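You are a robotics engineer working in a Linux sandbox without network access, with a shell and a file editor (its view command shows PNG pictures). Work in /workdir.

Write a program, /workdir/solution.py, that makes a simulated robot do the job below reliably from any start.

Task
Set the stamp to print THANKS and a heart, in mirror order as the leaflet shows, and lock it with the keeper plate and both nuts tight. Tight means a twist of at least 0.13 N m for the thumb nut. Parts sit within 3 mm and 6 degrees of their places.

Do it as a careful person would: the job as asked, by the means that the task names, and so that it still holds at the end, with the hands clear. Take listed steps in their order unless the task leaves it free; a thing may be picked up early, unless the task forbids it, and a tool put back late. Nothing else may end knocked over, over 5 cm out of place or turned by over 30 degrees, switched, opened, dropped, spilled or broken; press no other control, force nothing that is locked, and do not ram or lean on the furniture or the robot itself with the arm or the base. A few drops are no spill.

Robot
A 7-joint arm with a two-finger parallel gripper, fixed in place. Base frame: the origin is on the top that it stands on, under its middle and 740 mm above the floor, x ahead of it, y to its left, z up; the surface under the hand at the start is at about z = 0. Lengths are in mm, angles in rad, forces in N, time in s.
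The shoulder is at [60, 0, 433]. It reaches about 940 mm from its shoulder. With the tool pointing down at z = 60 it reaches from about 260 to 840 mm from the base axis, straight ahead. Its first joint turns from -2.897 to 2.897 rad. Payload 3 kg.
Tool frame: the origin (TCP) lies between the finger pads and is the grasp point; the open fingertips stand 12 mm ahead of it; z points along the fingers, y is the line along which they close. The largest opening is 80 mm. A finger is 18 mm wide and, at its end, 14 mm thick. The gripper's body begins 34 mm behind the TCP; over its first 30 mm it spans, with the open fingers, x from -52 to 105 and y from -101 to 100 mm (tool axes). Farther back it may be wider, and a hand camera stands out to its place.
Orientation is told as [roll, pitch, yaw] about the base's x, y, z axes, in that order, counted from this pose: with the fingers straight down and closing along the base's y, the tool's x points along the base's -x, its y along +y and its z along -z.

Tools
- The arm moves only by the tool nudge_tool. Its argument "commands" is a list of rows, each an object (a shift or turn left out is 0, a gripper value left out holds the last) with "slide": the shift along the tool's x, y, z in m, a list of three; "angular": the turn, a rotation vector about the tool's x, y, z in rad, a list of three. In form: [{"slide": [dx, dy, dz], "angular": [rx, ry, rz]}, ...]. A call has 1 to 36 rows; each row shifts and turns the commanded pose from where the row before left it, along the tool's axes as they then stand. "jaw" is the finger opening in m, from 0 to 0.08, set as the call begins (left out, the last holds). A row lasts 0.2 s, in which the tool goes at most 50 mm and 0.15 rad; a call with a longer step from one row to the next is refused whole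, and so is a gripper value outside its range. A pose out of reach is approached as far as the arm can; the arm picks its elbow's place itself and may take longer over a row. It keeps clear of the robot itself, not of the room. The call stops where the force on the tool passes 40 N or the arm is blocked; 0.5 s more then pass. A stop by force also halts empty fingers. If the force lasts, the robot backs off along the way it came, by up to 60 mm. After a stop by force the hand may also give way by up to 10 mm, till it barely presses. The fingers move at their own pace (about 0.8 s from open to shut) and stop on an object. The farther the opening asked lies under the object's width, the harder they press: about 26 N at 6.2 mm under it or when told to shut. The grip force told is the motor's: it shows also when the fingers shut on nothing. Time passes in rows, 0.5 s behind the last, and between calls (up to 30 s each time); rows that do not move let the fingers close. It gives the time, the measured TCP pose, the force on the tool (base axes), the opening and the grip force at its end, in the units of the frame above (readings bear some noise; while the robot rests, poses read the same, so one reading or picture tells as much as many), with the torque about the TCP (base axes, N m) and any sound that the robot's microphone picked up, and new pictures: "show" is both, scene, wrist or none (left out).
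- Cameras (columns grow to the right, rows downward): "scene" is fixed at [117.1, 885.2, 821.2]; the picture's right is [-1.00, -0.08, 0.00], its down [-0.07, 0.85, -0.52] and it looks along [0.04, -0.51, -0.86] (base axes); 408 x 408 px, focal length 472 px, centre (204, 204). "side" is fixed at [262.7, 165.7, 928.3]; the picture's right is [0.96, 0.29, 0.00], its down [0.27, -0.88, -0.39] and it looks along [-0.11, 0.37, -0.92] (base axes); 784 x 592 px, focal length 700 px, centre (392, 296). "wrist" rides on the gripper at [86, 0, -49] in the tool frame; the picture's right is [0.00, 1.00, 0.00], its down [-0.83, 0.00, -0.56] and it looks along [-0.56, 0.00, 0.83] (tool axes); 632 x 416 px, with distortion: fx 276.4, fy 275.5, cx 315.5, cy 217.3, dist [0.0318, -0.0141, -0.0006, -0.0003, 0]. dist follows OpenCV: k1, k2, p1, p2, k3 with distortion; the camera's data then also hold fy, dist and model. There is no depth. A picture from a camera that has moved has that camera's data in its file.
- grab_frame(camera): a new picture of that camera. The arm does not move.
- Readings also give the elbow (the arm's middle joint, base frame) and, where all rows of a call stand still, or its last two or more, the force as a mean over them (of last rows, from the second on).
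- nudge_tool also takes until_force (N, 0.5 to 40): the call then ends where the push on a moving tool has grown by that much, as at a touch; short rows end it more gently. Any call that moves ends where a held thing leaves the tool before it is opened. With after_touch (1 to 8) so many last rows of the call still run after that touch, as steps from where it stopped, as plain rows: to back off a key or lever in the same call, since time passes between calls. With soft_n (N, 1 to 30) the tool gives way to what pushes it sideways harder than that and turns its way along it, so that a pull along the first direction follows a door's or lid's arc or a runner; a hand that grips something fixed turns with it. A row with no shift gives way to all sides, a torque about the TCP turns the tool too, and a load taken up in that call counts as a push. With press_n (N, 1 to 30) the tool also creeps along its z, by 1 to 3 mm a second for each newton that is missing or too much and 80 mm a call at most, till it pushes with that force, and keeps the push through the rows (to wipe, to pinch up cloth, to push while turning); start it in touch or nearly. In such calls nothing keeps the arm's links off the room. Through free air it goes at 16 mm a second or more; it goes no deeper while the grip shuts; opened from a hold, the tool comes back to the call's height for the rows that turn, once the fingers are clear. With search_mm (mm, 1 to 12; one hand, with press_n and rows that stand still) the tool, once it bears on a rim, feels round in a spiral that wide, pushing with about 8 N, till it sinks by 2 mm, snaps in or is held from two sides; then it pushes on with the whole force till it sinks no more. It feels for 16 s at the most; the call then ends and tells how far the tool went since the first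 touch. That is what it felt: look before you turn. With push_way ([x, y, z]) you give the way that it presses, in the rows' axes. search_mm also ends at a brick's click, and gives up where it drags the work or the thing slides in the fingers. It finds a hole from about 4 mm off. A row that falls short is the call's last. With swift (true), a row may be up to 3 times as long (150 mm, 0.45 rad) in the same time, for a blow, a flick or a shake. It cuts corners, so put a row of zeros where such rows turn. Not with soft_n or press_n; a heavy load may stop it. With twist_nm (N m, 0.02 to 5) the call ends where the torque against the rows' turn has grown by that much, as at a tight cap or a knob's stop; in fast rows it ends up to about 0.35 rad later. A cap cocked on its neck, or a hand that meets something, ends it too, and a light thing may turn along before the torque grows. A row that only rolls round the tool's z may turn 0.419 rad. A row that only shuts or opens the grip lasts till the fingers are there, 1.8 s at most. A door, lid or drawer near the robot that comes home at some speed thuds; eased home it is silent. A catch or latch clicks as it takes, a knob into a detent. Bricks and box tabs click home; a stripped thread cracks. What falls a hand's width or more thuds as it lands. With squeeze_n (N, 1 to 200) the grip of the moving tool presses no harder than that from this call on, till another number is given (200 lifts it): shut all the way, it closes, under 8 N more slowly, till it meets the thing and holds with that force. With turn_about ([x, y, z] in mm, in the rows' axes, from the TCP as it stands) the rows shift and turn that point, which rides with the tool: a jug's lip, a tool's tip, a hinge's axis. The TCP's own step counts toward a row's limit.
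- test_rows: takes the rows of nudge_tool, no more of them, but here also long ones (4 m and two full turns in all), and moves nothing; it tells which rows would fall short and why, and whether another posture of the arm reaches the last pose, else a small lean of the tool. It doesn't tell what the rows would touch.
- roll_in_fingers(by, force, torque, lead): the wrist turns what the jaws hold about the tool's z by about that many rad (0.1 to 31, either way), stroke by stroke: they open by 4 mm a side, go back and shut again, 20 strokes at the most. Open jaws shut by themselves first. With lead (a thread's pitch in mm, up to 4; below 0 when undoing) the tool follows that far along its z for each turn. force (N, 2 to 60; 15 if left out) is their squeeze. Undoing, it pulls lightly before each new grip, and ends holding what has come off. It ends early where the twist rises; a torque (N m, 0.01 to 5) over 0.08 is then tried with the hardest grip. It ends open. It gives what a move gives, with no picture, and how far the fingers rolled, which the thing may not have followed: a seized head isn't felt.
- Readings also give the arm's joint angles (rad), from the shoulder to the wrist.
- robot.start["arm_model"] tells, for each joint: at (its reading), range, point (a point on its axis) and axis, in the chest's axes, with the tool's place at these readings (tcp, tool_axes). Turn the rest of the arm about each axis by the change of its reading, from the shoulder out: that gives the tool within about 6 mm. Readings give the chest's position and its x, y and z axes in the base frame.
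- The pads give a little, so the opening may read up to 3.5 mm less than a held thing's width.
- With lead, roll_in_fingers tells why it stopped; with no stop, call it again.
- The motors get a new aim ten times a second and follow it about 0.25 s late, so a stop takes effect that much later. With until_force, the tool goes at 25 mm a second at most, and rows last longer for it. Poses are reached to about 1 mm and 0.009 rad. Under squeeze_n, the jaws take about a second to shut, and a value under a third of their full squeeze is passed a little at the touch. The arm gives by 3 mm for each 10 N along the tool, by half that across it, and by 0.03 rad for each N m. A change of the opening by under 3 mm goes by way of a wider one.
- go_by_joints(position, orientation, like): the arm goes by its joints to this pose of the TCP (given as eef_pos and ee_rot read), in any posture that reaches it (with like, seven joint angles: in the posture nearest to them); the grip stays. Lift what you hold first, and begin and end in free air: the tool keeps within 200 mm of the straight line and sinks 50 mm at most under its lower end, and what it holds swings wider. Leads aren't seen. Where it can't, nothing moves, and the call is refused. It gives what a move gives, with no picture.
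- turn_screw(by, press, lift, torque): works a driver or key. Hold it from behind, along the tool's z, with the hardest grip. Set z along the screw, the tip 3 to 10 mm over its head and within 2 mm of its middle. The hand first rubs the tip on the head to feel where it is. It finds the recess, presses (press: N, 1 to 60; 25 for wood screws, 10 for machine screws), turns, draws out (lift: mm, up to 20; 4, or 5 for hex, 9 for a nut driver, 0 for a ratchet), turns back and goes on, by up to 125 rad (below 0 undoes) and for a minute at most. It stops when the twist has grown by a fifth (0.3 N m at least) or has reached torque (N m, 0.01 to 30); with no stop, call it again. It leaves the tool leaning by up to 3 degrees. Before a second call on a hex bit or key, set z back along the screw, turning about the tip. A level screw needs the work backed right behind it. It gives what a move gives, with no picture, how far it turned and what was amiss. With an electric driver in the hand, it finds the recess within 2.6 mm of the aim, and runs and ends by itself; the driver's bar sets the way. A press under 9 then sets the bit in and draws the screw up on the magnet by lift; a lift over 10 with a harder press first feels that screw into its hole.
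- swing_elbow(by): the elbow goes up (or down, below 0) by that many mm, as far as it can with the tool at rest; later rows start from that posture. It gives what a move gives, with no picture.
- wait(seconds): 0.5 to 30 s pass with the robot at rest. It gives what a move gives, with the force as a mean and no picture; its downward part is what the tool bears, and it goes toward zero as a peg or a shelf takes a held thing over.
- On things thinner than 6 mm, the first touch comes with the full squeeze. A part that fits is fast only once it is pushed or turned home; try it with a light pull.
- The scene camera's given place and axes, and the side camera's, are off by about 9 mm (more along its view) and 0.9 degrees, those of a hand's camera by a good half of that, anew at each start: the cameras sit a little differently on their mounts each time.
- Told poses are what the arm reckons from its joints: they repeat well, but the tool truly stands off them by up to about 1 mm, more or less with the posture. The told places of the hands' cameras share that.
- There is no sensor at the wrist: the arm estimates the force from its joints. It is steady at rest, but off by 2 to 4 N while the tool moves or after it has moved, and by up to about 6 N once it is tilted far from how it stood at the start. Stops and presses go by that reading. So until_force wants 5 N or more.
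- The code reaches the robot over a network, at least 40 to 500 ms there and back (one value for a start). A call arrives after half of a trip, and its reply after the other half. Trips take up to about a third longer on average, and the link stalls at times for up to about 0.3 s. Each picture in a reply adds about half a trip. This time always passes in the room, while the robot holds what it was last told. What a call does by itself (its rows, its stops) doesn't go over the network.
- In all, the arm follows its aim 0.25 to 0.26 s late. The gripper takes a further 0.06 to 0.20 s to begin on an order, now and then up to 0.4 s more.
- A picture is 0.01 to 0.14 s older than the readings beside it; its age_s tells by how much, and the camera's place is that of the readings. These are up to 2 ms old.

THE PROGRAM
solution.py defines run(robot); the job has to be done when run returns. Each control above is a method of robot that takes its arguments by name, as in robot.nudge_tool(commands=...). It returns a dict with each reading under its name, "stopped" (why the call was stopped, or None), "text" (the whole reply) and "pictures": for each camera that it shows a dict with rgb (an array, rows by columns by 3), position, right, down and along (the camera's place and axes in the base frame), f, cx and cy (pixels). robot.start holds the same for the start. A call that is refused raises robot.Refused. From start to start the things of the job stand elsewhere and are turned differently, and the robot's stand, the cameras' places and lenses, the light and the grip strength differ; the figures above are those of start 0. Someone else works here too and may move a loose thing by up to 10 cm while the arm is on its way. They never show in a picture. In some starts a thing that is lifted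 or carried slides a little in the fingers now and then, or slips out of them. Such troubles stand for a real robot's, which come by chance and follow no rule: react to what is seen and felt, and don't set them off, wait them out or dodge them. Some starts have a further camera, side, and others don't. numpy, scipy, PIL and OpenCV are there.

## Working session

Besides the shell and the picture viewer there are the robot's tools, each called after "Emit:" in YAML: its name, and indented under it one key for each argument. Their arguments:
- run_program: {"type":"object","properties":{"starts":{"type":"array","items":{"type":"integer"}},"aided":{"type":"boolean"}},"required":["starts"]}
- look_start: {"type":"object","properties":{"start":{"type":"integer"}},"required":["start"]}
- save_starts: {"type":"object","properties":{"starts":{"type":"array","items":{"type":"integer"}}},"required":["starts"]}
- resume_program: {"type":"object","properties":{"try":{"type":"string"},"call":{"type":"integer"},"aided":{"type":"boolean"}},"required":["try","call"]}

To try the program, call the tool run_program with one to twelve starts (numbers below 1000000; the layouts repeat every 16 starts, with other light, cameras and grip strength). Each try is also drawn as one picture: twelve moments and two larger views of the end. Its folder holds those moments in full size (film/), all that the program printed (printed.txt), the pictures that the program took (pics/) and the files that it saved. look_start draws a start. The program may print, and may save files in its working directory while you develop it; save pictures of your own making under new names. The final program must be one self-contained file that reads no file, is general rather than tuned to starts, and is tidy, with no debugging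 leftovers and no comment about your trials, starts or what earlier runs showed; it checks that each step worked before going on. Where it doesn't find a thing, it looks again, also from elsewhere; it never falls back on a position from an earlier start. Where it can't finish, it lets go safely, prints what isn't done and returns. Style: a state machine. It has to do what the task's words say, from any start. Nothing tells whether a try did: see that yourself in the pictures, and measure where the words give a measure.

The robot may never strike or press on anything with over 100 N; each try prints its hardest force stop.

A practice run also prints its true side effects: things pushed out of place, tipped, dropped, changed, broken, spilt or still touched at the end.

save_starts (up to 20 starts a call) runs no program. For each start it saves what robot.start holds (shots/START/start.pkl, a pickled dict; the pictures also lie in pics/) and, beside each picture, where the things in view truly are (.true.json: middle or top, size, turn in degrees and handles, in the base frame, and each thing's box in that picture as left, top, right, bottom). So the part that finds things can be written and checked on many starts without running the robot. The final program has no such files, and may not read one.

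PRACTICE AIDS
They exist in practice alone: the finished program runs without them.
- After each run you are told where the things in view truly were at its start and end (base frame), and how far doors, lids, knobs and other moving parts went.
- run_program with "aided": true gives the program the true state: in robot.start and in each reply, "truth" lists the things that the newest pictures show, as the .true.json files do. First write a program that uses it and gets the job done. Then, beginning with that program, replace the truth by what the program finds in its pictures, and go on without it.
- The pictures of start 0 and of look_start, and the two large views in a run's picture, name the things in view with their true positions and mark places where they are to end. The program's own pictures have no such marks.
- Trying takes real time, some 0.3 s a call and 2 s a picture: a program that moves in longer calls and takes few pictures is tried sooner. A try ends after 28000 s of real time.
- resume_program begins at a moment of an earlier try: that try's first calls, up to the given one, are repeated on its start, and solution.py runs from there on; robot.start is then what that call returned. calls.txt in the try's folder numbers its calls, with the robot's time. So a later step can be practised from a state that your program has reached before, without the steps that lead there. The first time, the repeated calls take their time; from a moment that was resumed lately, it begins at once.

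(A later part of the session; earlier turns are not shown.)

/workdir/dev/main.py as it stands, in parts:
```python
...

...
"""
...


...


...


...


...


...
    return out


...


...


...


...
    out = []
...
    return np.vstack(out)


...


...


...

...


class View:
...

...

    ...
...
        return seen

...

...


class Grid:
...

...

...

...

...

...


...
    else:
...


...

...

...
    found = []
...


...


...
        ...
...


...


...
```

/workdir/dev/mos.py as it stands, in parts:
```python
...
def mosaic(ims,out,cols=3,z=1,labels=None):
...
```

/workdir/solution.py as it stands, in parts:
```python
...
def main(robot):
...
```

View /workdir/pics/a.png

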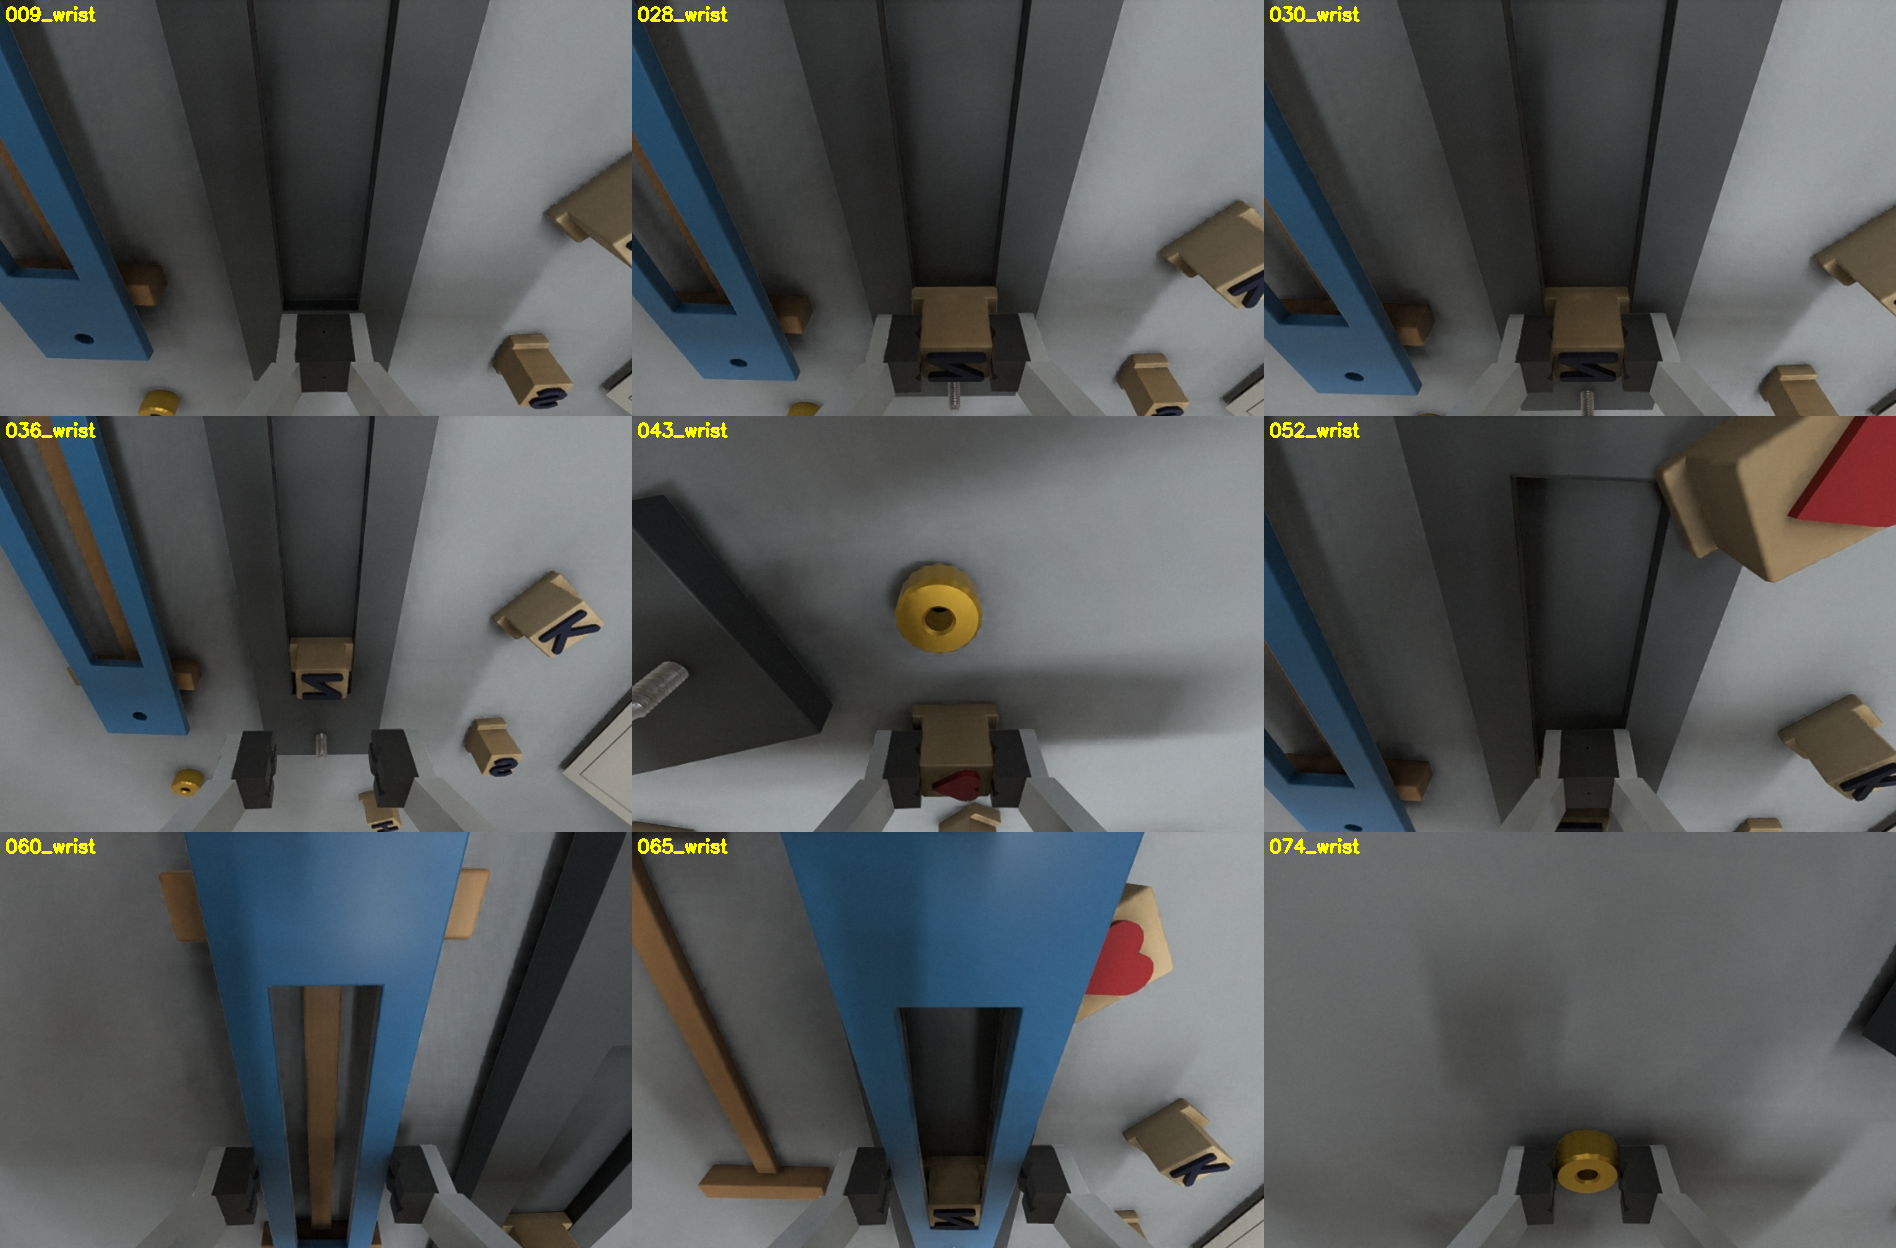

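```bash
cd /workdir; mkdir -p dev/src; cat > dev/src/p1.py <<'E'
"""Set a stamp to print THANKS and a heart, and lock it with its keeper plate and thumb nuts.

Lengths are in mm, angles in rad. A *pose* is a 4 x 4 rigid transform. A *stance* is a tool pose
written as [x, y, z, roll, pitch, yaw], with the yaw unwrapped into the range of the last joint.
"""
import itertools
from dataclasses import dataclass, field

import cv2
import numpy as np
from numpy.linalg import inv, norm
from scipy.optimize import least_squares, linear_sum_assignment
from scipy.spatial.transform import Rotation

# ---------------------------------------------------------------------------------------------
# Geometry
# ---------------------------------------------------------------------------------------------

X, Y, Z = np.eye(3)
FINGERS_DOWN = np.diag([-1.0, 1.0, -1.0])


def rigid(shift=(0, 0, 0), turn=(0, 0, 0)):
    pose = np.eye(4)
    pose[:3, :3] = cv2.Rodrigues(np.array(turn, float))[0]
    pose[:3, 3] = shift
    return pose


def upright(x, y, z, yaw):
    return rigid((x, y, z), yaw * Z)


def twist_of(pose):
    """The shift and the rotation vector of a pose, as six numbers."""
    return np.r_[pose[:3, 3], Rotation.from_matrix(pose[:3, :3]).as_rotvec()]


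def yaw_of(pose):
    return np.arctan2(pose[1, 0], pose[0, 0])


def tilt_of(pose):
    return np.arccos(np.clip(pose[2, 2], -1, 1))


def apply(pose, points):
    return np.asarray(points) @ pose[:3, :3].T + pose[:3, 3]


def wrap(angle):
    return (angle + np.pi) % (2 * np.pi) - np.pi


def heading(yaw):
    return np.array([np.cos(yaw), np.sin(yaw), 0.0])


def pose_of(stance):
    pose = rigid(stance[:3])
    pose[:3, :3] = Rotation.from_euler('xyz', stance[3:]).as_matrix() @ FINGERS_DOWN
    return pose


def box(xs, ys, zs):
    """A box as its lowest and its highest corner."""
    return np.sort(np.array([xs, ys, zs], float), axis=1).T


def slab(half_x, half_y, z0, z1, x=0.0, y=0.0):
    return box((x - half_x, x + half_x), (y - half_y, y + half_y), (z0, z1))


def box_points(corners, spacing):
    """Points along the twelve edges of a box."""
    ticks = [np.linspace(a, b, int(np.ceil((b - a) / spacing)) + 1) for a, b in corners.T]
    grid = np.stack(np.meshgrid(*ticks), -1).reshape(-1, 3)
    return grid[((grid == corners[0]) | (grid == corners[1])).sum(1) >= 2]


def solid(pose, corners):
    """A posed box as a convex solid: one row (normal, offset) for each face."""
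    faces = np.r_[np.c_[np.eye(3), -corners[1]], np.c_[-np.eye(3), corners[0]]]
    return faces @ inv(pose)


def distance(points, solids):
    """For each point, a lower bound on its distance from the solids; negative inside one."""
    if not len(solids):
        return np.full(len(points), np.inf)
    faces = np.asarray(solids)
    return (faces[..., :3] @ points.T + faces[..., 3:]).max(1).min(0)


def hidden(points, eye, solids, grow=0.0):
    """Which points have a solid between them and the eye."""
    out = np.zeros(len(points), bool)
    for faces in solids:
        at_eye = (faces[:, :3] @ eye + faces[:, 3] - grow)[:, None]
        slope = faces[:, :3] @ (points - eye).T
        cross = -at_eye / np.where(np.abs(slope) < 1e-9, 1e-9, slope)
        enter = np.where(slope <= -1e-9, cross, 0).max(0, initial=0)
        leave = np.where(slope > -1e-9, cross, 1).min(0, initial=1)
        out |= enter < leave
    return out


# ---------------------------------------------------------------------------------------------
# The parts. Each has its origin in the middle of its underside.
# ---------------------------------------------------------------------------------------------

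FRAME_TOP, POCKET_FLOOR, POCKET_END, POCKET_SIDE = 14.0, 8.0, 64.4, 15.6
STUD_X, STUD_TOP = 100.0, 28.5
PLATE_THICK, REST_TOP = 5.0, 12.0
BLOCK_LONG, BLOCK_FACE, BLOCK_TOP, GLYPH_LEVEL = 18.0, 23.4, 25.0, 24.0
NUT_HIGH = 11.0

STROKES = {
    'T': [[(-5.7, 7.2), (5.7, 7.2)], [(0, 7.2), (0, -7.2)]],
    'H': [[(-5.4, -7.2), (-5.4, 7.2)], [(5.4, -7.2), (5.4, 7.2)], [(-5.4, 0), (5.4, 0)]],
    'A': [[(-5.4, -7.2), (0, 7.2), (5.4, -7.2)], [(-3.6, -3), (3.6, -3)]],
    'N': [[(-5.4, 7.2), (-5.4, -7.2), (5.4, 7.2), (5.4, -7.2)]],
    'K': [[(5.4, -7.2), (5.4, 7.2)], [(-5, 7.2), (5.4, -1.2)], [(1.5, 1.5), (-5.4, -7.2)]],
    'S': [[(-5.2, 5.2), (-2.5, 7.2), (2.5, 7.2), (5.3, 5), (5, 1.7), (-5, -1.7), (-5.3, -5),
           (-2.5, -7.2), (2.5, -7.2), (5.2, -5.2)]],
}
GLYPHS = (*STROKES, 'heart')          # in the order of setting, from the frame's +x end
SAME_UPSIDE_DOWN = ('H', 'N', 'S')
INK_SCALE, INK_MIDDLE = 10, 160       # pixels per mm, and the middle, of a drawn glyph


def draw_glyph(name):
    ink = np.zeros((2 * INK_MIDDLE + 1,) * 2, np.uint8)

    def pixels(points):
        return np.round(np.array(points) * INK_SCALE + INK_MIDDLE).astype(np.int32)

    if name == 'heart':
        for lobe in pixels([(-3.3, 2.8), (3.3, 2.8)]):
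            cv2.circle(ink, lobe.tolist(), round(4.1 * INK_SCALE), 255, -1)
        cv2.fillConvexPoly(ink, pixels([(-6.4, 0.1), (0, 3), (6.4, 0.1), (0, -7.4)]), 255)
    else:
        cv2.polylines(ink, [pixels(line) for line in STROKES[name]], False, 255, 3 * INK_SCALE)
    return ink


def edges(points, along, first, second):
    """Edge samples: point, direction, and two normals that must both face the camera."""
    return np.stack(np.broadcast_arrays(points, along, first, second), 1).astype(float)


def rectangle(half_x, half_y, z, spacing):
    """Points on a level rectangle, and the outward normal at each."""
    points, normals = [], []
    for out, reach, span in ((X, half_x, half_y), (Y, half_y, half_x)):
        count = int(np.ceil(2 * span / spacing))
        ticks = np.linspace(-span + 1.5, span - 1.5, count)[:, None] * np.cross(Z, out)
        for side in (1, -1):
            points.append(side * reach * out + ticks + z * Z)
            normals.append(np.tile(side * out, (count, 1)))
    return np.vstack(points), np.vstack(normals)


def circle(radius, z, count, x=0.0):
    normals = np.array([heading(a) for a in np.arange(count) * 2 * np.pi / count])
    return radius * normals + (x, 0, z), normals


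def step_edges(outline, drop, inward=False):
    """The rim of a wall that falls from an outline, and the wall's foot."""
    points, normals = outline
    wall = -normals if inward else normals
    along = np.cross(Z, normals)
    return np.vstack([edges(points, along, Z, -wall), edges(points, along, Z, wall),
                      edges(points - drop * Z, along, wall, wall)])


def box_edges(corners, spacing):
    """The twelve edges of a box, each as a crease and as an outline seen from either face."""
    out = []
    for a, b in itertools.combinations(range(3), 2):
        c = 3 - a - b
        low, high = corners[:, c]
        ticks = np.linspace(low + 1.5, high - 1.5, int(np.ceil((high - low) / spacing)))
        for i, j in itertools.product((0, 1), repeat=2):
            points = np.zeros((len(ticks), 3))
            points[:, a], points[:, b], points[:, c] = corners[i, a], corners[j, b], ticks
            first, second = (2 * i - 1) * np.eye(3)[a], (2 * j - 1) * np.eye(3)[b]
            for s, t in ((1, -1), (-1, 1), (1, 1)):
                out.append(edges(points, np.eye(3)[c], s * first, t * second))
    return np.vstack(out)


@dataclass(eq=False)
class Shape:
    edges: np.ndarray
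    boxes: list                        # the room that it takes
    opaque: list                       # boxes that hide its own edges


def frame_shape():
    lines = [step_edges(rectangle(120, 34, FRAME_TOP, 6), FRAME_TOP),
             step_edges(rectangle(POCKET_END, POCKET_SIDE, FRAME_TOP, 5),
                        FRAME_TOP - POCKET_FLOOR, inward=True)]
    studs = [slab(3, 3, FRAME_TOP, STUD_TOP, x) for x in (STUD_X, -STUD_X)]
    return Shape(np.vstack(lines), [slab(120, 34, 0, FRAME_TOP), *studs], studs)


def plate_shape():
    lines = [step_edges(rectangle(116, 22, PLATE_THICK, 6), PLATE_THICK),
             step_edges(rectangle(64.7, 11.8, PLATE_THICK, 5), PLATE_THICK, inward=True)]
    for x in (STUD_X, -STUD_X):
        points, normals = circle(3.6, PLATE_THICK, 10, x)
        lines.append(edges(points, np.cross(Z, normals), Z, Z))
    bars = [slab(116, 5.1, 0, PLATE_THICK, y=y) for y in (16.9, -16.9)]
    ends = [slab(25.6, 22, 0, PLATE_THICK, x) for x in (90.4, -90.4)]
    return Shape(np.vstack(lines), bars + ends, bars + ends)


def block_shape(name):
    boxes = [slab(8.85, 10.85, 0.2, BLOCK_FACE - 0.1), slab(8.85, 14.85, 0.2, 5.8)]
    lines = np.vstack([box_edges(corners, 2.5) for corners in boxes])
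    on_flat_side = (np.abs(lines[:, 0, 1]) < 11.5) & (np.abs(lines[:, 0, 2] - 5.8) < 0.1)
    in_flange = (np.abs(lines[:, 0, 1]) < 11) & (np.abs(lines[:, 0, 2] - 3) < 3.5) \
        & (np.abs(lines[:, 1, 1]) < 0.5)
    lines = [lines[~on_flat_side & ~in_flange]]
    for contour in cv2.findContours(draw_glyph(name), cv2.RETR_LIST, cv2.CHAIN_APPROX_NONE)[0]:
        ring = np.c_[(contour[:, 0] - INK_MIDDLE) / INK_SCALE, np.full(len(contour), GLYPH_LEVEL)]
        along = np.roll(ring, -6, 0) - np.roll(ring, 6, 0)
        lines.append(edges(ring, along / norm(along, axis=1)[:, None], Z, Z)[::15])
    return Shape(np.vstack(lines), [slab(9, 11, 0, BLOCK_TOP), slab(9, 15, 0, 6)], boxes)


def nut_shape():
    lines = []
    for radius, z, up, side in ((10.6, NUT_HIGH - 0.4, Z, -1), (10.6, NUT_HIGH - 0.4, Z, 1),
                                (10.6, 0.4, Z, 1)):
        points, normals = circle(radius, z, 36)
        lines.append(edges(points, np.cross(Z, normals), up, side * normals))
    points, normals = circle(3.6, NUT_HIGH, 16)
    lines.append(edges(points, np.cross(Z, normals), Z, Z))
    return Shape(np.vstack(lines), [slab(11, 11, 0, NUT_HIGH)], [])


SHAPES = {'frame': frame_shape(), 'plate': plate_shape(), 'nut': nut_shape(),
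          **{name: block_shape(name) for name in GLYPHS}}


@dataclass(eq=False)
class Thing:
    name: str
    pose: np.ndarray
    scores: dict = field(default_factory=dict)     # how much it looked like each kind of part
    seen_from: float = np.inf                      # distance of the camera that gave the scores

    @property
    def shape(self):
        return SHAPES[self.name]

    @property
    def place(self):
        return self.pose[:3, 3]

    @property
    def solids(self):
        return [solid(self.pose, corners) for corners in self.shape.boxes]


def solids_of(things):
    return [faces for thing in things for faces in thing.solids]


def leaflet_solid(pose, left, right):
    """A leaflet's stand. The pose lies on its bottom edge, with y pointing behind it."""
    lean = np.radians(30)
    faces = [(1, 0, 0, -right), (-1, 0, 0, left), (0, 1, 0, -198), (0, 0, 1, -268), (0, 0, -1, -50),
             (0, -np.cos(lean), np.sin(lean), 0)]
    return np.array(faces) @ inv(pose)


def finger_boxes(opening):
    """The two fingers in the tool frame: a pad, and a shank that flares toward the hand."""
    steps = ((9, 0, 14, -12, 12), (10, 4, 19, -12, 4), (10, 6, 28, -22, -6), (12, 12, 42, -36, -16))
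    return [box((-x, x), (side * (opening / 2 + inner), side * (opening / 2 + outer)), (z0, z1))
            for side in (1, -1) for x, inner, outer, z0, z1 in steps]


E
cat > dev/src/p2.py <<'E'
# ---------------------------------------------------------------------------------------------
# Seeing with the hand camera
# ---------------------------------------------------------------------------------------------

class Camera:
    """The lens and the mount of the hand camera, and the colour that it gives to the table."""

    def __init__(self, reading):
        picture = reading['pictures']['wrist']
        self.size = picture['rgb'].shape[1::-1]
        self.lens = np.array([[picture['f'], 0, picture['cx'] - 0.5],
                              [0, picture.get('fy', picture['f']), picture['cy'] - 0.5], [0, 0, 1]])
        self.maps = cv2.initUndistortRectifyMap(self.lens, np.array(picture.get('dist', [0.0] * 5)),
                                                None, self.lens, self.size, cv2.CV_32FC1)
        told = rigid(picture['position'])
        axes = np.array([picture['right'], picture['down'], picture['along']]).T
        told[:3, :3] = Rotation.from_matrix(axes).as_matrix()
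        self.mount = inv(pose_of(np.r_[reading['eef_pos'], reading['ee_rot']])) @ told
        self.mount_error = 11.0
        self.table_colour = np.zeros(3, np.float32)


class View:
    """One picture of the hand camera, free of distortion, as logarithms of red, green and blue."""

    def __init__(self, camera, reading):
        self.camera = camera
        self.tool = pose_of(np.r_[reading['eef_pos'], reading['ee_rot']])
        self.opening = reading['grip_width']
        rgb = reading['pictures']['wrist']['rgb'].astype(np.float32)
        rgb = cv2.remap(rgb, *camera.maps, cv2.INTER_CUBIC, borderMode=cv2.BORDER_REPLICATE)
        self.rgb = cv2.GaussianBlur(np.maximum(rgb, 0), (0, 0), 0.6)

    @property
    def pose(self):
        return self.tool @ self.camera.mount

    @property
    def eye(self):
        return self.pose[:3, 3]

    def project(self, points):
        local = apply(inv(self.pose), points) @ self.camera.lens.T
        return local[:, :2] / np.maximum(local[:, 2:], 1e-3)

    def sees(self, points, solids=(), border=8):
        """Which points lie in the picture with neither a finger nor a solid in front of them."""
        pixels = self.project(points)
        seen = ((pixels > border) & (pixels < np.array(self.camera.size) - border)).all(1)
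        fingers = [solid(self.tool, corners) for corners in finger_boxes(self.opening)]
        seen[seen] = ~(hidden(points[seen], self.eye, fingers, self.camera.mount_error)
                       | hidden(points[seen], self.eye, solids))
        return seen

    def flatten(self, grid, z, solids=()):
        """The picture laid on a level plane, as log colours relative to the table's, and where
        that plane is in sight."""
        to_camera = inv(self.pose) @ grid.pose(z)
        warp = self.camera.lens @ to_camera[:3, [0, 1, 3]]
        rgb = cv2.warpPerspective(self.rgb, warp, (grid.count,) * 2, borderMode=cv2.BORDER_REPLICATE,
                                  flags=cv2.INTER_LINEAR | cv2.WARP_INVERSE_MAP)
        coarse = Grid(grid.centre, grid.half, max(grid.step, grid.half / 60))
        seen = self.sees(coarse.points(z), solids, 3).reshape(coarse.count, -1).astype(np.uint8)
        seen = cv2.resize(seen, rgb.shape[:2], interpolation=cv2.INTER_NEAREST_EXACT) > 0
        return np.log(rgb + 6) - self.camera.table_colour, seen

    def ground(self, reach):
        """The point of the table that the picture is centred on, at most `reach` from the eye."""
        axis = self.pose[:3, :3] @ (0, -0.15, 1)
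        return self.eye + axis * min(self.eye[2] / max(-axis[2], 1e-3), reach)


class Grid:
    """A square of cells on a level plane; columns run along x and rows along y."""

    def __init__(self, centre, half, step):
        self.centre, self.half, self.step = np.array(centre[:2], float), half, step
        self.count = 2 * round(half / step) + 1
        self.corner = self.centre - step * (self.count // 2)

    def pose(self, z):
        return rigid((*self.corner, z)) @ np.diag([self.step, self.step, 1, 1])

    def place(self, row, column):
        return self.corner + self.step * np.array([column, row]).T

    def points(self, z):
        rows, columns = np.indices((self.count,) * 2).reshape(2, -1)
        return np.c_[self.place(rows, columns), np.full(len(rows), z)]

    def read(self, cells, points):
        index = np.round((points[:, :2] - self.corner) / self.step).astype(int)
        columns, rows = np.clip(index, 0, self.count - 1).T
        return cells[rows, columns]


def warmth(colours):
    return colours[..., 0] - colours[..., 2]


def redness(colours):
    return colours[..., 0] - colours[..., 1]


def find_outline(view, name, z, centre, half, solids=(), yaws=None):
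    """The best match of the frame's or the plate's outline, lying level with its underside at z.
    Returns a score from 0 to 1 and the pose."""
    top = SHAPES[name].boxes[0][1, 2]
    grid = Grid(centre, half + 125, 2.0)
    colours, seen = view.flatten(grid, z + top, solids)
    if name == 'plate':
        shade, soft = warmth(colours), 0.04
        outer, inner = rectangle(116, 22, 0, 4), rectangle(64.7, 11.8, 0, 6)
        points, normals = np.r_[outer[0], inner[0]], np.r_[outer[1], -inner[1]]
    else:
        shade, soft = colours.mean(2), 0.012
        points, normals = rectangle(120, 34, 0, 4)
        seen &= cv2.dilate((warmth(colours) < -0.45).astype(np.uint8), np.ones((3, 3))) == 0
    shade = cv2.GaussianBlur(shade, (0, 0), 1.2)
    rise_y, rise_x = np.gradient(shade)
    scale = seen / (np.hypot(rise_x, rise_y) + soft)
    rise = np.pad(np.stack([rise_x * scale, rise_y * scale]), ((0, 0), (2, 2), (2, 2)))
    count, best = 2 * round(half / grid.step) + 1, (-1.0, None)
    first = grid.count // 2 - count // 2
    for yaw in np.arange(0, np.pi, 0.035) if yaws is None else yaws:
        turn = upright(0, 0, 0, yaw)
        cells = np.round(apply(turn, points)[:, :2] / grid.step).astype(int) + first + 2
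        score = np.zeros((count, count), np.float32)
        for (column, row), (nx, ny, _) in zip(cells, apply(turn, normals).tolist()):
            window = rise[:, row:row + count, column:column + count]
            score += nx * window[0] + ny * window[1]
        row, column = np.unravel_index(score.argmax(), score.shape)
        if score[row, column] / len(points) > best[0]:
            place = grid.place(row + first, column + first)
            best = (score[row, column] / len(points), upright(*place, z, yaw))
    return best


def glyph_templates():
    """All glyphs at all turns on a 1 mm grid, with zero mean over the block's face."""
    yaws = np.arange(72) * np.pi / 36
    offsets = Grid((0, 0), 13, 1).points(0)
    inks = [cv2.GaussianBlur(draw_glyph(name).astype(np.float32), (0, 0), 7) for name in GLYPHS]
    templates, faces = [], []
    for yaw in yaws:
        local = apply(upright(0, 0, 0, -yaw), offsets)[:, :2]
        face = (np.abs(local) < (8.4, 10.4)).all(1)
        columns, rows = np.clip(np.round(local * INK_SCALE) + INK_MIDDLE, 0, 2 * INK_MIDDLE).astype(int).T
        shades = np.array([-ink[rows, columns] for ink in inks])
        shades = (shades - shades[:, face].mean(1, keepdims=True)) * face
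        templates.append(shades / norm(shades, axis=1, keepdims=True))
        faces.append(face)
    return yaws, np.array(templates, np.float32), np.array(faces, np.float32)


GLYPH_YAWS, GLYPH_TEMPLATES, GLYPH_FACES = glyph_templates()


def find_blocks(view, grid, z, solids):
    """Blocks that stand upright at the level z, on a 1 mm grid."""
    colours, seen = view.flatten(grid, z + GLYPH_LEVEL, solids)
    seen = cv2.erode(seen.astype(np.uint8), np.ones((13, 13)), borderValue=0) > 0
    wood = cv2.blur((warmth(colours) > 0.22).astype(np.float32), (21, 21))
    around = cv2.blur((warmth(colours) > 0.22).astype(np.float32), (91, 91))
    likely = seen & (wood > 0.25) & (around < 0.5)
    likely[:13] = likely[-13:] = likely[:, :13] = likely[:, -13:] = False
    rows, columns = np.nonzero(likely)
    green = np.exp(colours[..., 1])
    windows = np.lib.stride_tricks.sliding_window_view(green, (27, 27))
    scores = np.zeros((len(rows), len(GLYPHS)), np.float32)
    turns = np.zeros(scores.shape, int)
    for start in range(0, len(rows), 4000):
        some = slice(start, start + 4000)
        patches = windows[rows[some] - 13, columns[some] - 13].reshape(-1, 27 * 27)
        total, area = patches @ GLYPH_FACES.T, GLYPH_FACES.sum(1)
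        spread = np.sqrt(patches ** 2 @ GLYPH_FACES.T - total ** 2 / area * (1 - 0.05 ** 2))
        match = (patches @ GLYPH_TEMPLATES.reshape(-1, 27 * 27).T).reshape(len(patches), -1, len(GLYPHS))
        match /= spread[..., None]
        scores[some], turns[some] = match.max(1), match.argmax(1)
    red = cv2.blur(redness(colours), (5, 5))[rows, columns] > 0.5
    scores[red, :-1] *= 0.6
    scores[~red, -1] *= 0.6
    found, places = [], grid.place(rows, columns)
    while scores.max(initial=0) > 0.55:
        index, glyph = np.unravel_index(scores.argmax(), scores.shape)
        apart = norm(places - places[index], axis=1)
        pose = upright(*places[index], z, GLYPH_YAWS[turns[index, glyph]])
        found.append(Thing(GLYPHS[glyph], pose, dict(zip(GLYPHS, scores[apart < 4].max(0))),
                           norm(view.eye - pose[:3, 3])))
        scores[apart < 16] = 0
    return found


def find_nuts(view, grid, z, solids):
    """Nuts that lie flat at the level z, on a 1 mm grid: brass rings with a dark hole."""
    colours, seen = view.flatten(grid, z + NUT_HIGH, solids)
    radius = norm(Grid((0, 0), 22, 1).points(0), axis=1).reshape(45, 45)

    def mean(cells, inner, outer):
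        ring = ((radius >= inner) & (radius <= outer)).astype(np.float32)
        return cv2.filter2D(cells.astype(np.float32), -1, ring / ring.sum())

    yellow = warmth(colours) - 1.2 * np.maximum(redness(colours) - 0.25, 0)
    brass = np.clip((yellow - 0.45) / 0.35, 0, 1) * seen
    hole = mean(colours[..., 0], 5.5, 8.5) - mean(colours[..., 0], 0, 2.5)
    score = (mean(brass, 5, 9.5) - mean(brass, 17, 22)) * np.clip(0.5 + hole, 0, 1) + 0.05 * hole
    found = []
    while score.max() > 0.5:
        row, column = np.unravel_index(score.argmax(), score.shape)
        pose = upright(*grid.place(row, column), z, 0)
        found.append(Thing('nut', pose, {'nut': min(score.max(), 1.0)}, norm(view.eye - pose[:3, 3])))
        cv2.circle(score, (int(column), int(row)), 20, 0, -1)
    return found


def edge_offsets(view, shape, pose, solids, reach):
    """How far, in pixels, the picture's edges lie from the shape's. Returns the offsets, their
    slopes for a small motion of the shape in its own frame, and the number of edges looked for."""
    to_camera = inv(view.pose) @ pose
    eye = inv(to_camera)[:3, 3]
    points, along, first, second = shape.edges.transpose(1, 0, 2)
    to_eye = (eye - points) / norm(eye - points, axis=1)[:, None]
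    keep = ((first * to_eye).sum(1) > 0.01) & ((second * to_eye).sum(1) > 0.01)
    keep &= ~hidden(points, eye, [solid(np.eye(4), corners) for corners in shape.opaque], -0.3)
    keep[keep] = view.sees(apply(pose, points[keep]), solids)
    points, along = points[keep], along[keep]
    pixels = view.project(apply(pose, points))
    tangent = view.project(apply(pose, points + 0.1 * along)) - pixels
    tangent /= norm(tangent, axis=1)[:, None] + 1e-9
    normal = tangent[:, ::-1] * (-1, 1)

    apart = pixels[:, None] - pixels[None]
    across = np.abs((apart * normal[:, None]).sum(2))
    crowded = ((across > 0.7) & (across < 2.5) & (np.abs((apart * tangent[:, None]).sum(2)) < 6)
               & (np.abs(tangent @ tangent.T) > 0.98)).any(1) & (reach < 2.5)
    points, pixels, tangent, normal = (a[~crowded] for a in (points, pixels, tangent, normal))
    if not len(points):
        return np.zeros(0), np.zeros((0, 6)), 0

    steps = np.arange(-reach - 1, reach + 1.01, 0.5)
    profile = 0
    for shift in (-1.2, 0, 1.2):
        probe = pixels[:, None] + steps[:, None] * normal[:, None] + shift * tangent[:, None]
        profile = profile + cv2.remap(view.rgb, probe.astype(np.float32), None, cv2.INTER_CUBIC) / 3
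    slope = norm(profile[:, 2:] - profile[:, :-2], axis=2)
    before, peak, after = slope[:, :-2], slope[:, 1:-1], slope[:, 2:]
    merit = np.sqrt(peak) * np.exp(-0.5 * (steps[2:-2] / reach) ** 2) * (peak >= before) * (peak >= after)
    at = np.arange(len(points)), merit.argmax(1)
    offsets = steps[2:-2][at[1]] + 0.25 * (before[at] - after[at]) \
        / np.minimum(before[at] - 2 * peak[at] + after[at], -1e-6)
    found = (merit[at] > 0) & (peak[at] > 3)

    local = apply(to_camera, points)
    pull = normal * np.diag(view.camera.lens)[:2] / local[:, 2:]
    pull = np.c_[pull, -(pull * local[:, :2]).sum(1) / local[:, 2]] @ to_camera[:3, :3]
    return offsets[found], np.c_[pull, np.cross(points, pull)][found], len(points)


@dataclass
class Fit:
    pose: np.ndarray
    support: float                     # the share of the edges looked for that were found in place
    information: np.ndarray


LEVEL = (5, 5, 0.05, 1e-4, 1e-4, 0.1)              # leeway of a thing that stands at a known height
FREE = (5, 5, 5, 0.1, 0.1, 0.1)


def fit(views, thing, leeway, solids=(), reach=4.0):
    """Moves a thing's model onto its edges in the views. `leeway` is how far it may be off along
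    and about its own axes, `reach` how many pixels the first search spans."""
    pose, stiffness = thing.pose, np.diag(1 / np.square(leeway))
    for reach in [r for r in (16, 12, 9, 7, 5, 4, 3) if r <= reach] + [2.5, 2, 1.5, 1.5]:
        offsets, slopes, counts = zip(*(edge_offsets(v, thing.shape, pose, solids, reach) for v in views))
        offsets, slopes = np.concatenate(offsets), np.vstack(slopes)
        moved, step, scale = twist_of(inv(thing.pose) @ pose), np.zeros(6), max(reach / 4, 0.35)
        for _ in range(4):
            weights = 1 / (1 + ((offsets - slopes @ step) / scale) ** 2) / (8 * scale ** 2)
            information = slopes.T @ (slopes * weights[:, None])
            step = np.linalg.solve(information + stiffness, slopes.T @ (weights * offsets) - stiffness @ moved)
        pose = pose @ rigid(step[:3], step[3:])
    support = (np.abs(offsets - slopes @ step) < 0.9).sum() / max(sum(counts), 20)
    return Fit(pose, support, information)


def track_corners(first, second):
    """Matching pixels of two views that differ by a shift of the camera."""
    greys = [cv2.normalize(v.rgb.mean(2), None, 0, 255, cv2.NORM_MINMAX, cv2.CV_8U) for v in (first, second)]
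    start = cv2.goodFeaturesToTrack(greys[0], 900, 0.02, 5)
    if start is None:
        return np.zeros((0, 2)), np.zeros((0, 2))
    options = dict(winSize=(15, 15), maxLevel=2, flags=cv2.OPTFLOW_USE_INITIAL_FLOW)
    rays = pixel_rays(first, start[:, 0])
    best, least = start.copy(), np.full(len(start), np.inf)
    for z in (0, 70, 130, 180, 220, 250):
        level = first.eye + rays * ((first.eye[2] - z) / np.maximum(-rays[:, 2:], 0.05))
        guess = second.project(level).astype(np.float32)[:, None]
        end, ok, error = cv2.calcOpticalFlowPyrLK(*greys, start, guess, **options)
        better = (ok[:, 0] > 0) & (error[:, 0] < least) & (triangulate(first, second, start[:, 0], end[:, 0])[1] < 1.5)
        best[better], least[better] = end[better], error[better, 0]
    return start[least < 14, 0], best[least < 14, 0]


def pixel_rays(view, pixels):
    rays = np.c_[pixels, np.ones(len(pixels))] @ inv(view.camera.lens).T @ view.pose[:3, :3].T
    return rays / norm(rays, axis=1)[:, None]


def triangulate(first, second, pixels, matches):
    """The points where the rays of matching pixels pass each other, and by how much they miss."""
    a, b, base = pixel_rays(first, pixels), pixel_rays(second, matches), second.eye - first.eye
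    cross = np.cross(a, b)
    size = np.maximum(norm(cross, axis=1), 1e-6)
    depth = (np.cross(base, b) * cross).sum(1) / size ** 2
    return first.eye + a * depth[:, None], np.where(depth > 60, np.abs(cross @ base) / size, np.inf)


def find_leaflets(points, middle):
    """Sheets that lean back by 30 degrees, fitted to points in space, as (pose, left, right)."""
    lean, width = np.tan(np.radians(30)), 420
    points = points[(points[:, 2] > 30) & (points[:, 2] < 280)]
    found = []
    while len(points) >= 25:
        best = np.zeros(len(points), bool)
        for yaw in np.arange(0, 2 * np.pi, 0.02):
            foot = points @ heading(yaw + np.pi / 2) - lean * (points[:, 2] - 5)
            order = np.sort(foot)
            start = order[(np.searchsorted(order, order + 8) - np.arange(len(order))).argmax()]
            on = (foot >= start) & (foot < start + 8)
            if on.sum() > best.sum():
                best, sheet = on, (yaw, start + 4)

        def gaps(sheet, points=points):
            return points @ heading(sheet[0] + np.pi / 2) - lean * (points[:, 2] - 5) - sheet[1]

        for _ in range(3):
            along = points @ heading(sheet[0])
            order = np.sort(along[best])
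            runs = np.split(order, np.nonzero(np.diff(order) > 90)[0] + 1)
            left, right = max(runs, key=len)[[0, -1]]
            best &= (along >= left) & (along <= right)
            sheet = least_squares(gaps, sheet, loss='soft_l1', args=(points[best],)).x
            best = np.abs(gaps(sheet)) < 5
        best &= (along >= left - 5) & (along <= right + 5)
        if best.sum() < 25:
            break
        pose = upright(*(heading(sheet[0] + np.pi / 2) * (sheet[1] - 5 * lean))[:2], 0, sheet[0])
        left, right = left - 14, right + 14
        if abs(left - middle @ heading(sheet[0])) < abs(right - middle @ heading(sheet[0])):
            right = max(right, left + width)
        else:
            left = min(left, right - width)
        if np.ptp(points[best, 2]) > 40:
            found.append((pose, left, right))
        points = points[~best & (distance(points, [leaflet_solid(pose, left, right)]) > 15)]
    return found


E
cat > dev/lib.py <<'E'
import sys,pickle,json,time,glob,numpy as np,cv2
sys.path.insert(0,'/workdir/dev')
from mos import mosaic
src=''.join(open(f).read() for f in sorted(glob.glob('/workdir/dev/src/p?.py')))
open('/workdir/dev/main.py','w').write(src)
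from main import *
np.set_printoptions(precision=2,suppress=True,linewidth=170)
def truth(s,extra=()):
    T={}
    for c in ['scene','wrist','side']:
        for t in json.load(open(f'/workdir/shots/{s%16}/pics/000_{c}.true.json'))['things']: T[(t['name'],tuple(t['centre']))]=t
    for r in extra:
        for t in r.get('truth',[]): T[(t['name'],tuple(t['centre']))]=t
    return list(T.values())
SHORT={'stamp frame':'frame','keeper plate':'plate','thumb nut':'nut','heart block':'heart',**{f'letter {c.lower()} block':c for c in 'THANKS'}}
def bgr(view,z=1):
    im=np.clip(view.rgb[...,::-1],0,255).astype(np.uint8)
    return cv2.resize(im,None,fx=z,fy=z,interpolation=cv2.INTER_CUBIC) if z!=1 else im.copy()
def dots(im,uv,z=1,col=(0,0,255),r=1):
    for u in uv:
        if np.abs(u).max()<5000: cv2.circle(im,tuple(((u+.5)*z-.5).round().astype(int).tolist()),r,col,-1)
def overlay(im,view,thing,z=1,solids=(),col=(0,0,255),r=1):
    sh,pose=thing.shape,thing.pose
    eye=apply(inv(pose),view.eye); p,a,f,s=sh.edges.transpose(1,0,2); e=eye-p; e/=norm(e,axis=1)[:,None]
    k=((f*e).sum(1)>.01)&((s*e).sum(1)>.01)&~hidden(p,eye,[solid(np.eye(4),c) for c in sh.opaque],-.3)
    P=apply(pose,p[k]); dots(im,view.project(P[view.sees(P,solids)]),z,col,r)
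E
cat > dev/t6.py <<'E'
from lib import *
ims=[]
for s in range(12):
    L=pickle.load(open(f'/workdir/runs/007_start{s}/log.pkl','rb')); cam=Camera(L[0]); V=[View(cam,r) for r in L[1:]]
    T=truth(s,L); t0=time.time()
    P=np.vstack([triangulate(a,b,*track_corners(a,b))[0] for a,b in zip(V[::2],V[1::2])])
    fr=[t for t in T if t['name']=='stamp frame'][0]
    t1=time.time(); ls=find_leaflets(P,np.array(fr['centre']))
    print(s,len(P),round(t1-t0,2),round(time.time()-t1,2),end=' ')
    tl=[t for t in T if t['name']=='leaflet']
    for pose,l,r in ls:
        if tl:
            t=tl[0]; Tp=upright(*t['centre'][:2],0,np.radians(t['yaw']))@rigid((0,-96.5,0))
            print(apply(inv(Tp)@pose,[(l,0,0),(r,0,0)])[:,:2].round().ravel(),end=' ')
        else: print('?',round(r-l),end=' ')
    print()
    v=V[0] if L[1]['ee_rot'][2]>L[-1]['ee_rot'][2] else V[-1]
    im=bgr(v); dots(im,v.project(P[P[:,2]>30]),col=(0,255,0))
    for pose,l,r in ls:
        q=v.project(apply(pose,[(l,3,5),(r,3,5),(r,153,265),(l,153,265)])); cv2.polylines(im,[np.clip(q,-3000,3000).astype(np.int32)],True,(0,0,255),1)
    ims.append(im)
mosaic(ims,'/workdir/pics/a.png',3,.9)
E
python3 dev/t6.py
```

```text
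Traceback (most recent call last):
  File "/workdir/dev/t6.py", line 6, in <module>
    P=np.vstack([triangulate(a,b,*track_corners(a,b))[0] for a,b in zip(V[::2],V[1::2])])
                                  ~~~~~~~~~~~~~^^^^^
  File "/workdir/dev/main.py", line 586, in track_corners
    end, ok, error = cv2.calcOpticalFlowPyrLK(*greys, start, guess, **options)
                     ~~~~~~~~~~~~~~~~~~~~~~~~^^^^^^^^^^^^^^^^^^^^^^^^^^^^^^^^^
cv2.error: OpenCV(4.12.0) :-1: error: (-5:Bad argument) in function 'calcOpticalFlowPyrLK'
> Overload resolution failed:
>  - Layout of the output array nextPts is incompatible with cv::Mat
>  - Expected Ptr<cv::UMat> for argument 'nextPts'
```

```bash
cd /workdir; sed -i 's/guess = second.project(level).astype(np.float32)\[:, None\]/guess = np.ascontiguousarray(second.project(level), np.float32).reshape(-1, 1, 2)/' dev/src/p2.py; python3 dev/t6.py
```

```text
0 224 0.06 0.02 [-209.  -12.  215.   -1.] 
1 550 0.07 0.03 [-213.   -4.  219.   -4.] [-840.   16. -420.  -10.] 
2 388 0.08 0.02 [-223.    5.  212.   -0.] [-791.   83. -375.   26.] 
3 422 0.07 0.02 [-217.    6.  202.  -13.] [-824.   72. -407.   22.] 
4 346 0.08 0.01 [-212.   -7.  208.   -1.] 
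5 402 0.08 0.01 [-226.    6.  214.    2.] 
6 325 0.07 0.02 [-212.   -0.  221.   -2.] [-823.  -13. -403.  -32.] 
7 170 0.07 0.02 [-887.  -75. -468.  -53.] 
8 471 0.08 0.02 [-850.   20. -430.    4.] [-217.    3.  219.    6.] 
9 647 0.08 0.02 [-215.   -8.  216.   -8.] [-862.   -7. -442.   -9.] 
10 445 0.08 0.02 [-222.   -2.  211.  -12.] [-790.  -44. -370.  -51.] 
11 253 0.07 0.02 [-845.  -27. -425.  -24.] /workdir/dev/main.py:587: RuntimeWarning: invalid value encountered in cast
  better = (ok[:, 0] > 0) & (error[:, 0] < least) & (triangulate(first, second, start[:, 0], end[:, 0])[1] < 1.5)
```

View /workdir/pics/a.png

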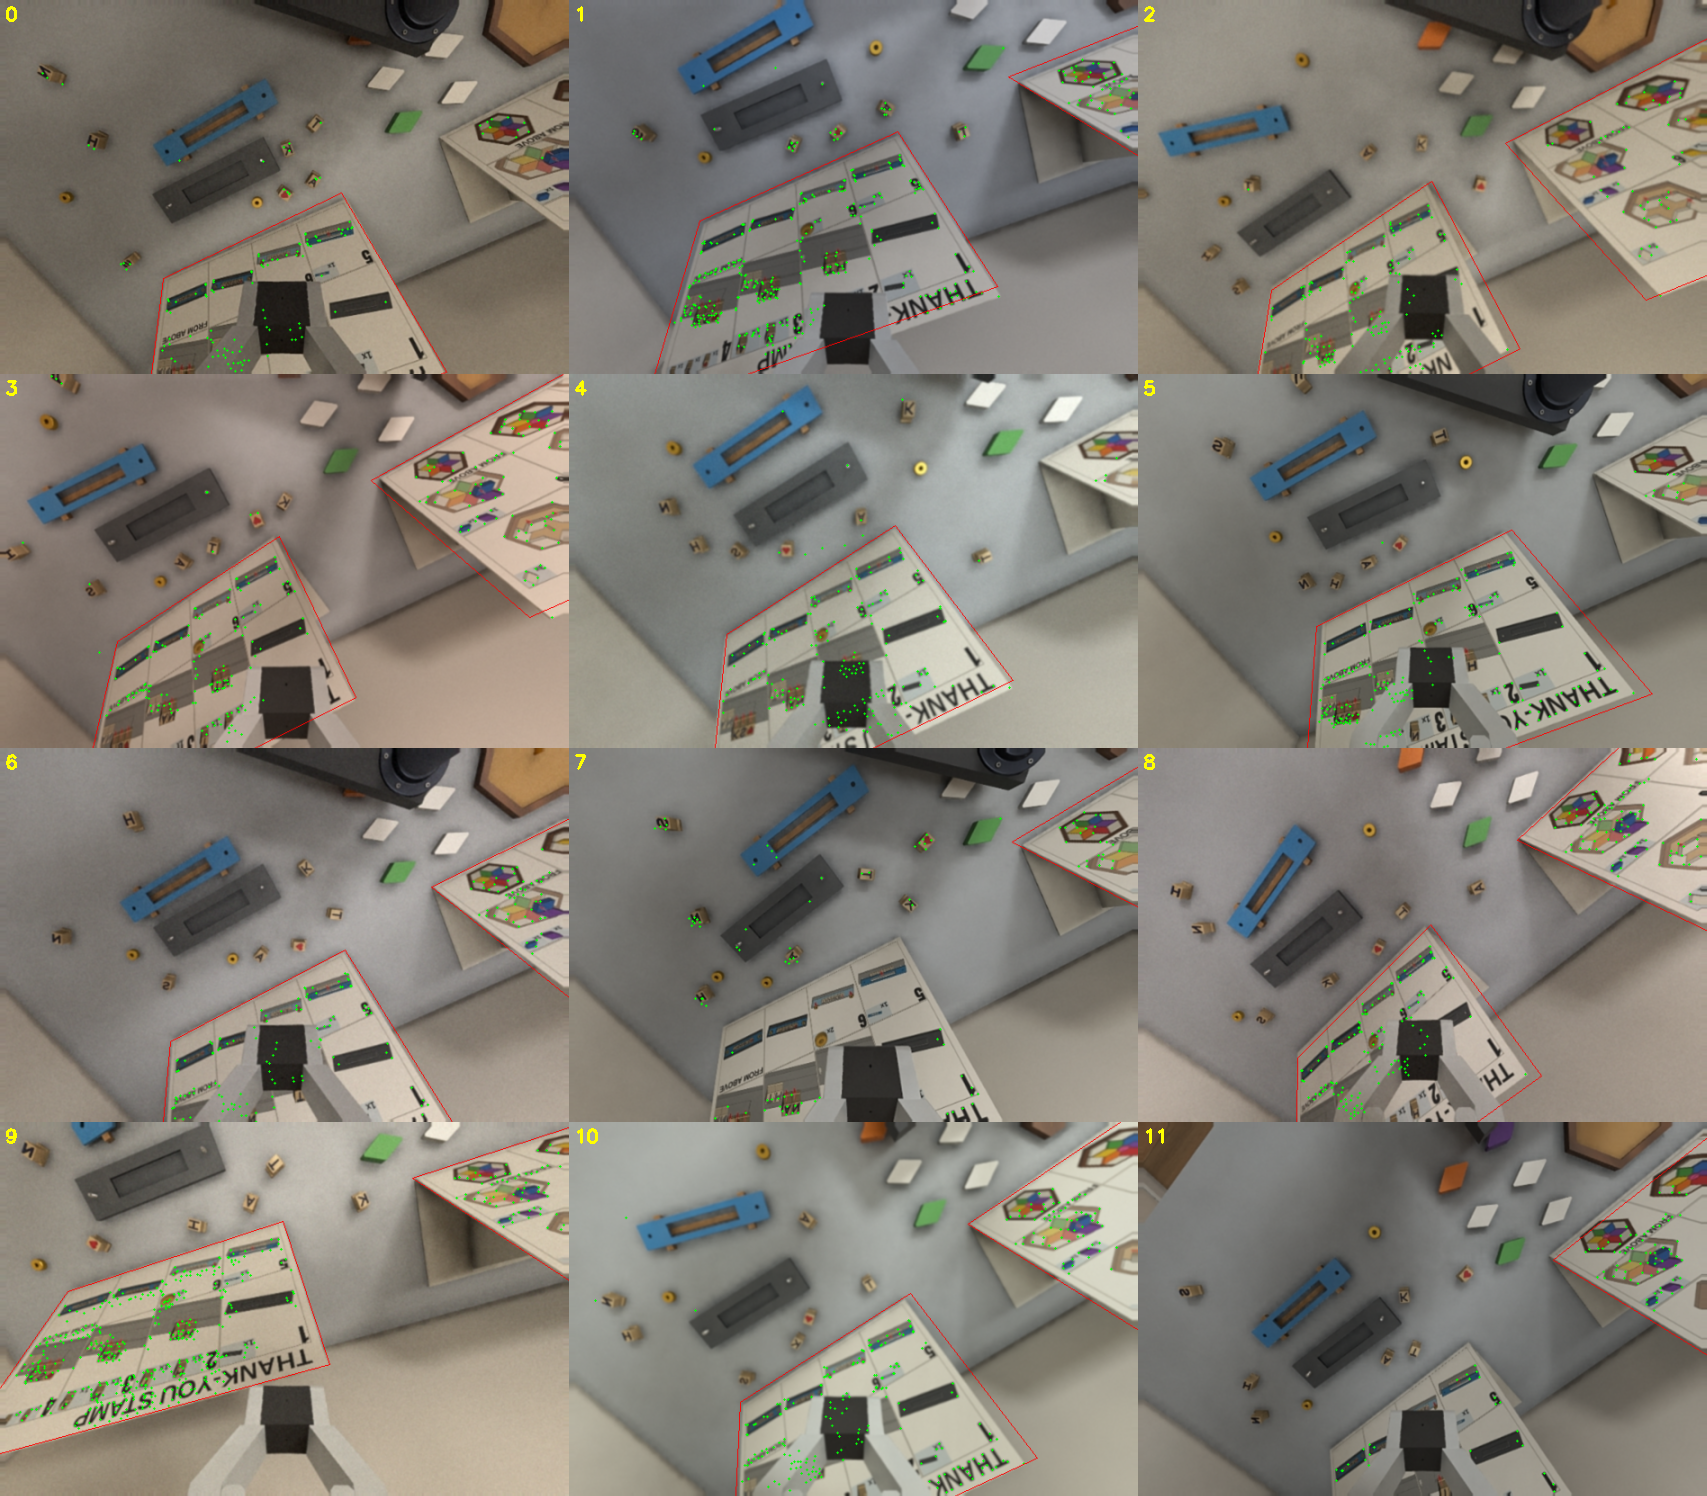

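```bash
cd /workdir; python3 - <<'E'
s=open('dev/src/p2.py').read()
a=s.index('def track_corners'); b=s.index('def find_leaflets')
new='''def stereo_points(first, second):
    """Places of the corners in the first view, found by trying each height against the second."""
    greys = [np.log(view.rgb.mean(2) + 6) for view in (first, second)]
    corners = cv2.goodFeaturesToTrack(greys[0], 1500, 0.004, 4)
    if corners is None:
        return np.zeros((0, 3))
    patches = corners + Grid((0, 0), 4, 1).points(0)[:, :2].astype(np.float32)
    rays = first.rays(patches.reshape(-1, 2))

    def texture(grey, pixels):
        values = cv2.remap(grey, pixels.reshape(patches.shape).astype(np.float32), None, cv2.INTER_LINEAR)
        values -= values.mean(1, keepdims=True)
        return values / (norm(values, axis=1, keepdims=True) + 0.02)

    heights = first.eye[2] - 1 / np.linspace(1 / (first.eye[2] + 20), 1 / (first.eye[2] - 285), 130)
    falls = rays / np.maximum(-rays[:, 2:], 0.05)
    wanted = texture(greys[0], patches)
    match = np.array([(wanted * texture(greys[1], second.project(first.eye + falls * (first.eye[2] - z)))).sum(1)
                      for z in heights])
    best = match.argmax(0)
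    rival = np.where(np.abs(np.arange(len(heights))[:, None] - best) > 4, match, -1).max(0)
    middles = falls.reshape(len(corners), -1, 3).mean(1)
    points = first.eye + middles * (first.eye[2] - heights[best])[:, None]
    clear = (match.max(0) > 0.75) & (1 - rival > 1.5 * (1 - match.max(0)))
    return points[clear & first.sees(points) & second.sees(points)]


'''
s=s[:a]+new+s[b:]
s=s.replace('''    def sees(self''','''    def rays(self, pixels):
        return np.c_[pixels, np.ones(len(pixels))] @ inv(self.camera.lens).T @ self.pose[:3, :3].T

    def sees(self''')
open('dev/src/p2.py','w').write(s)
E
sed -i 's/triangulate(a,b,\*track_corners(a,b))\[0\]/stereo_points(a,b)/' dev/t6.py; python3 dev/t6.py
```

```text
0 636 0.76 0.03 [-799.  -60. -379.  -48.] [-334.    3.   85.   -7.] 
1 606 0.5 0.03 [-214.    1.  212.   -4.] [-826.   20. -407.  -12.] 
2 739 0.88 0.02 [-782.   76. -365.   26.] [-431.   10.  -11.    2.] 
3 594 0.5 0.03 [-816.   71. -399.   21.] [-427.   -4.   -7.    2.] 
4 615 0.56 0.02 [-219.  -11.  234.   10.] 
5 628 0.49 0.02 [-234.    7.  186.    1.] [-793.  -10. -373.  -21.] 
6 636 0.68 0.02 [-806.  -32. -386.  -29.] [-310.    5.  110.   -2.] 
7 515 0.46 0.03 [-337.   -4.   83.  -11.] [-881.  -71. -462.  -53.] 
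8 586 0.5 0.02 [-836.   17. -416.    4.] [-391.    3.   29.    4.] 
9 918 0.8 0.02 [-219.   -7.  226.   -7.] [-846.   -7. -426.   -8.] 
10 585 0.45 0.02 [-310.    2.  110.   -7.] [-776.  -45. -356.  -51.] 
11 504 0.37 0.02 [-820.  -32. -400.  -21.] [-329.   -7.   91.    3.] 
```

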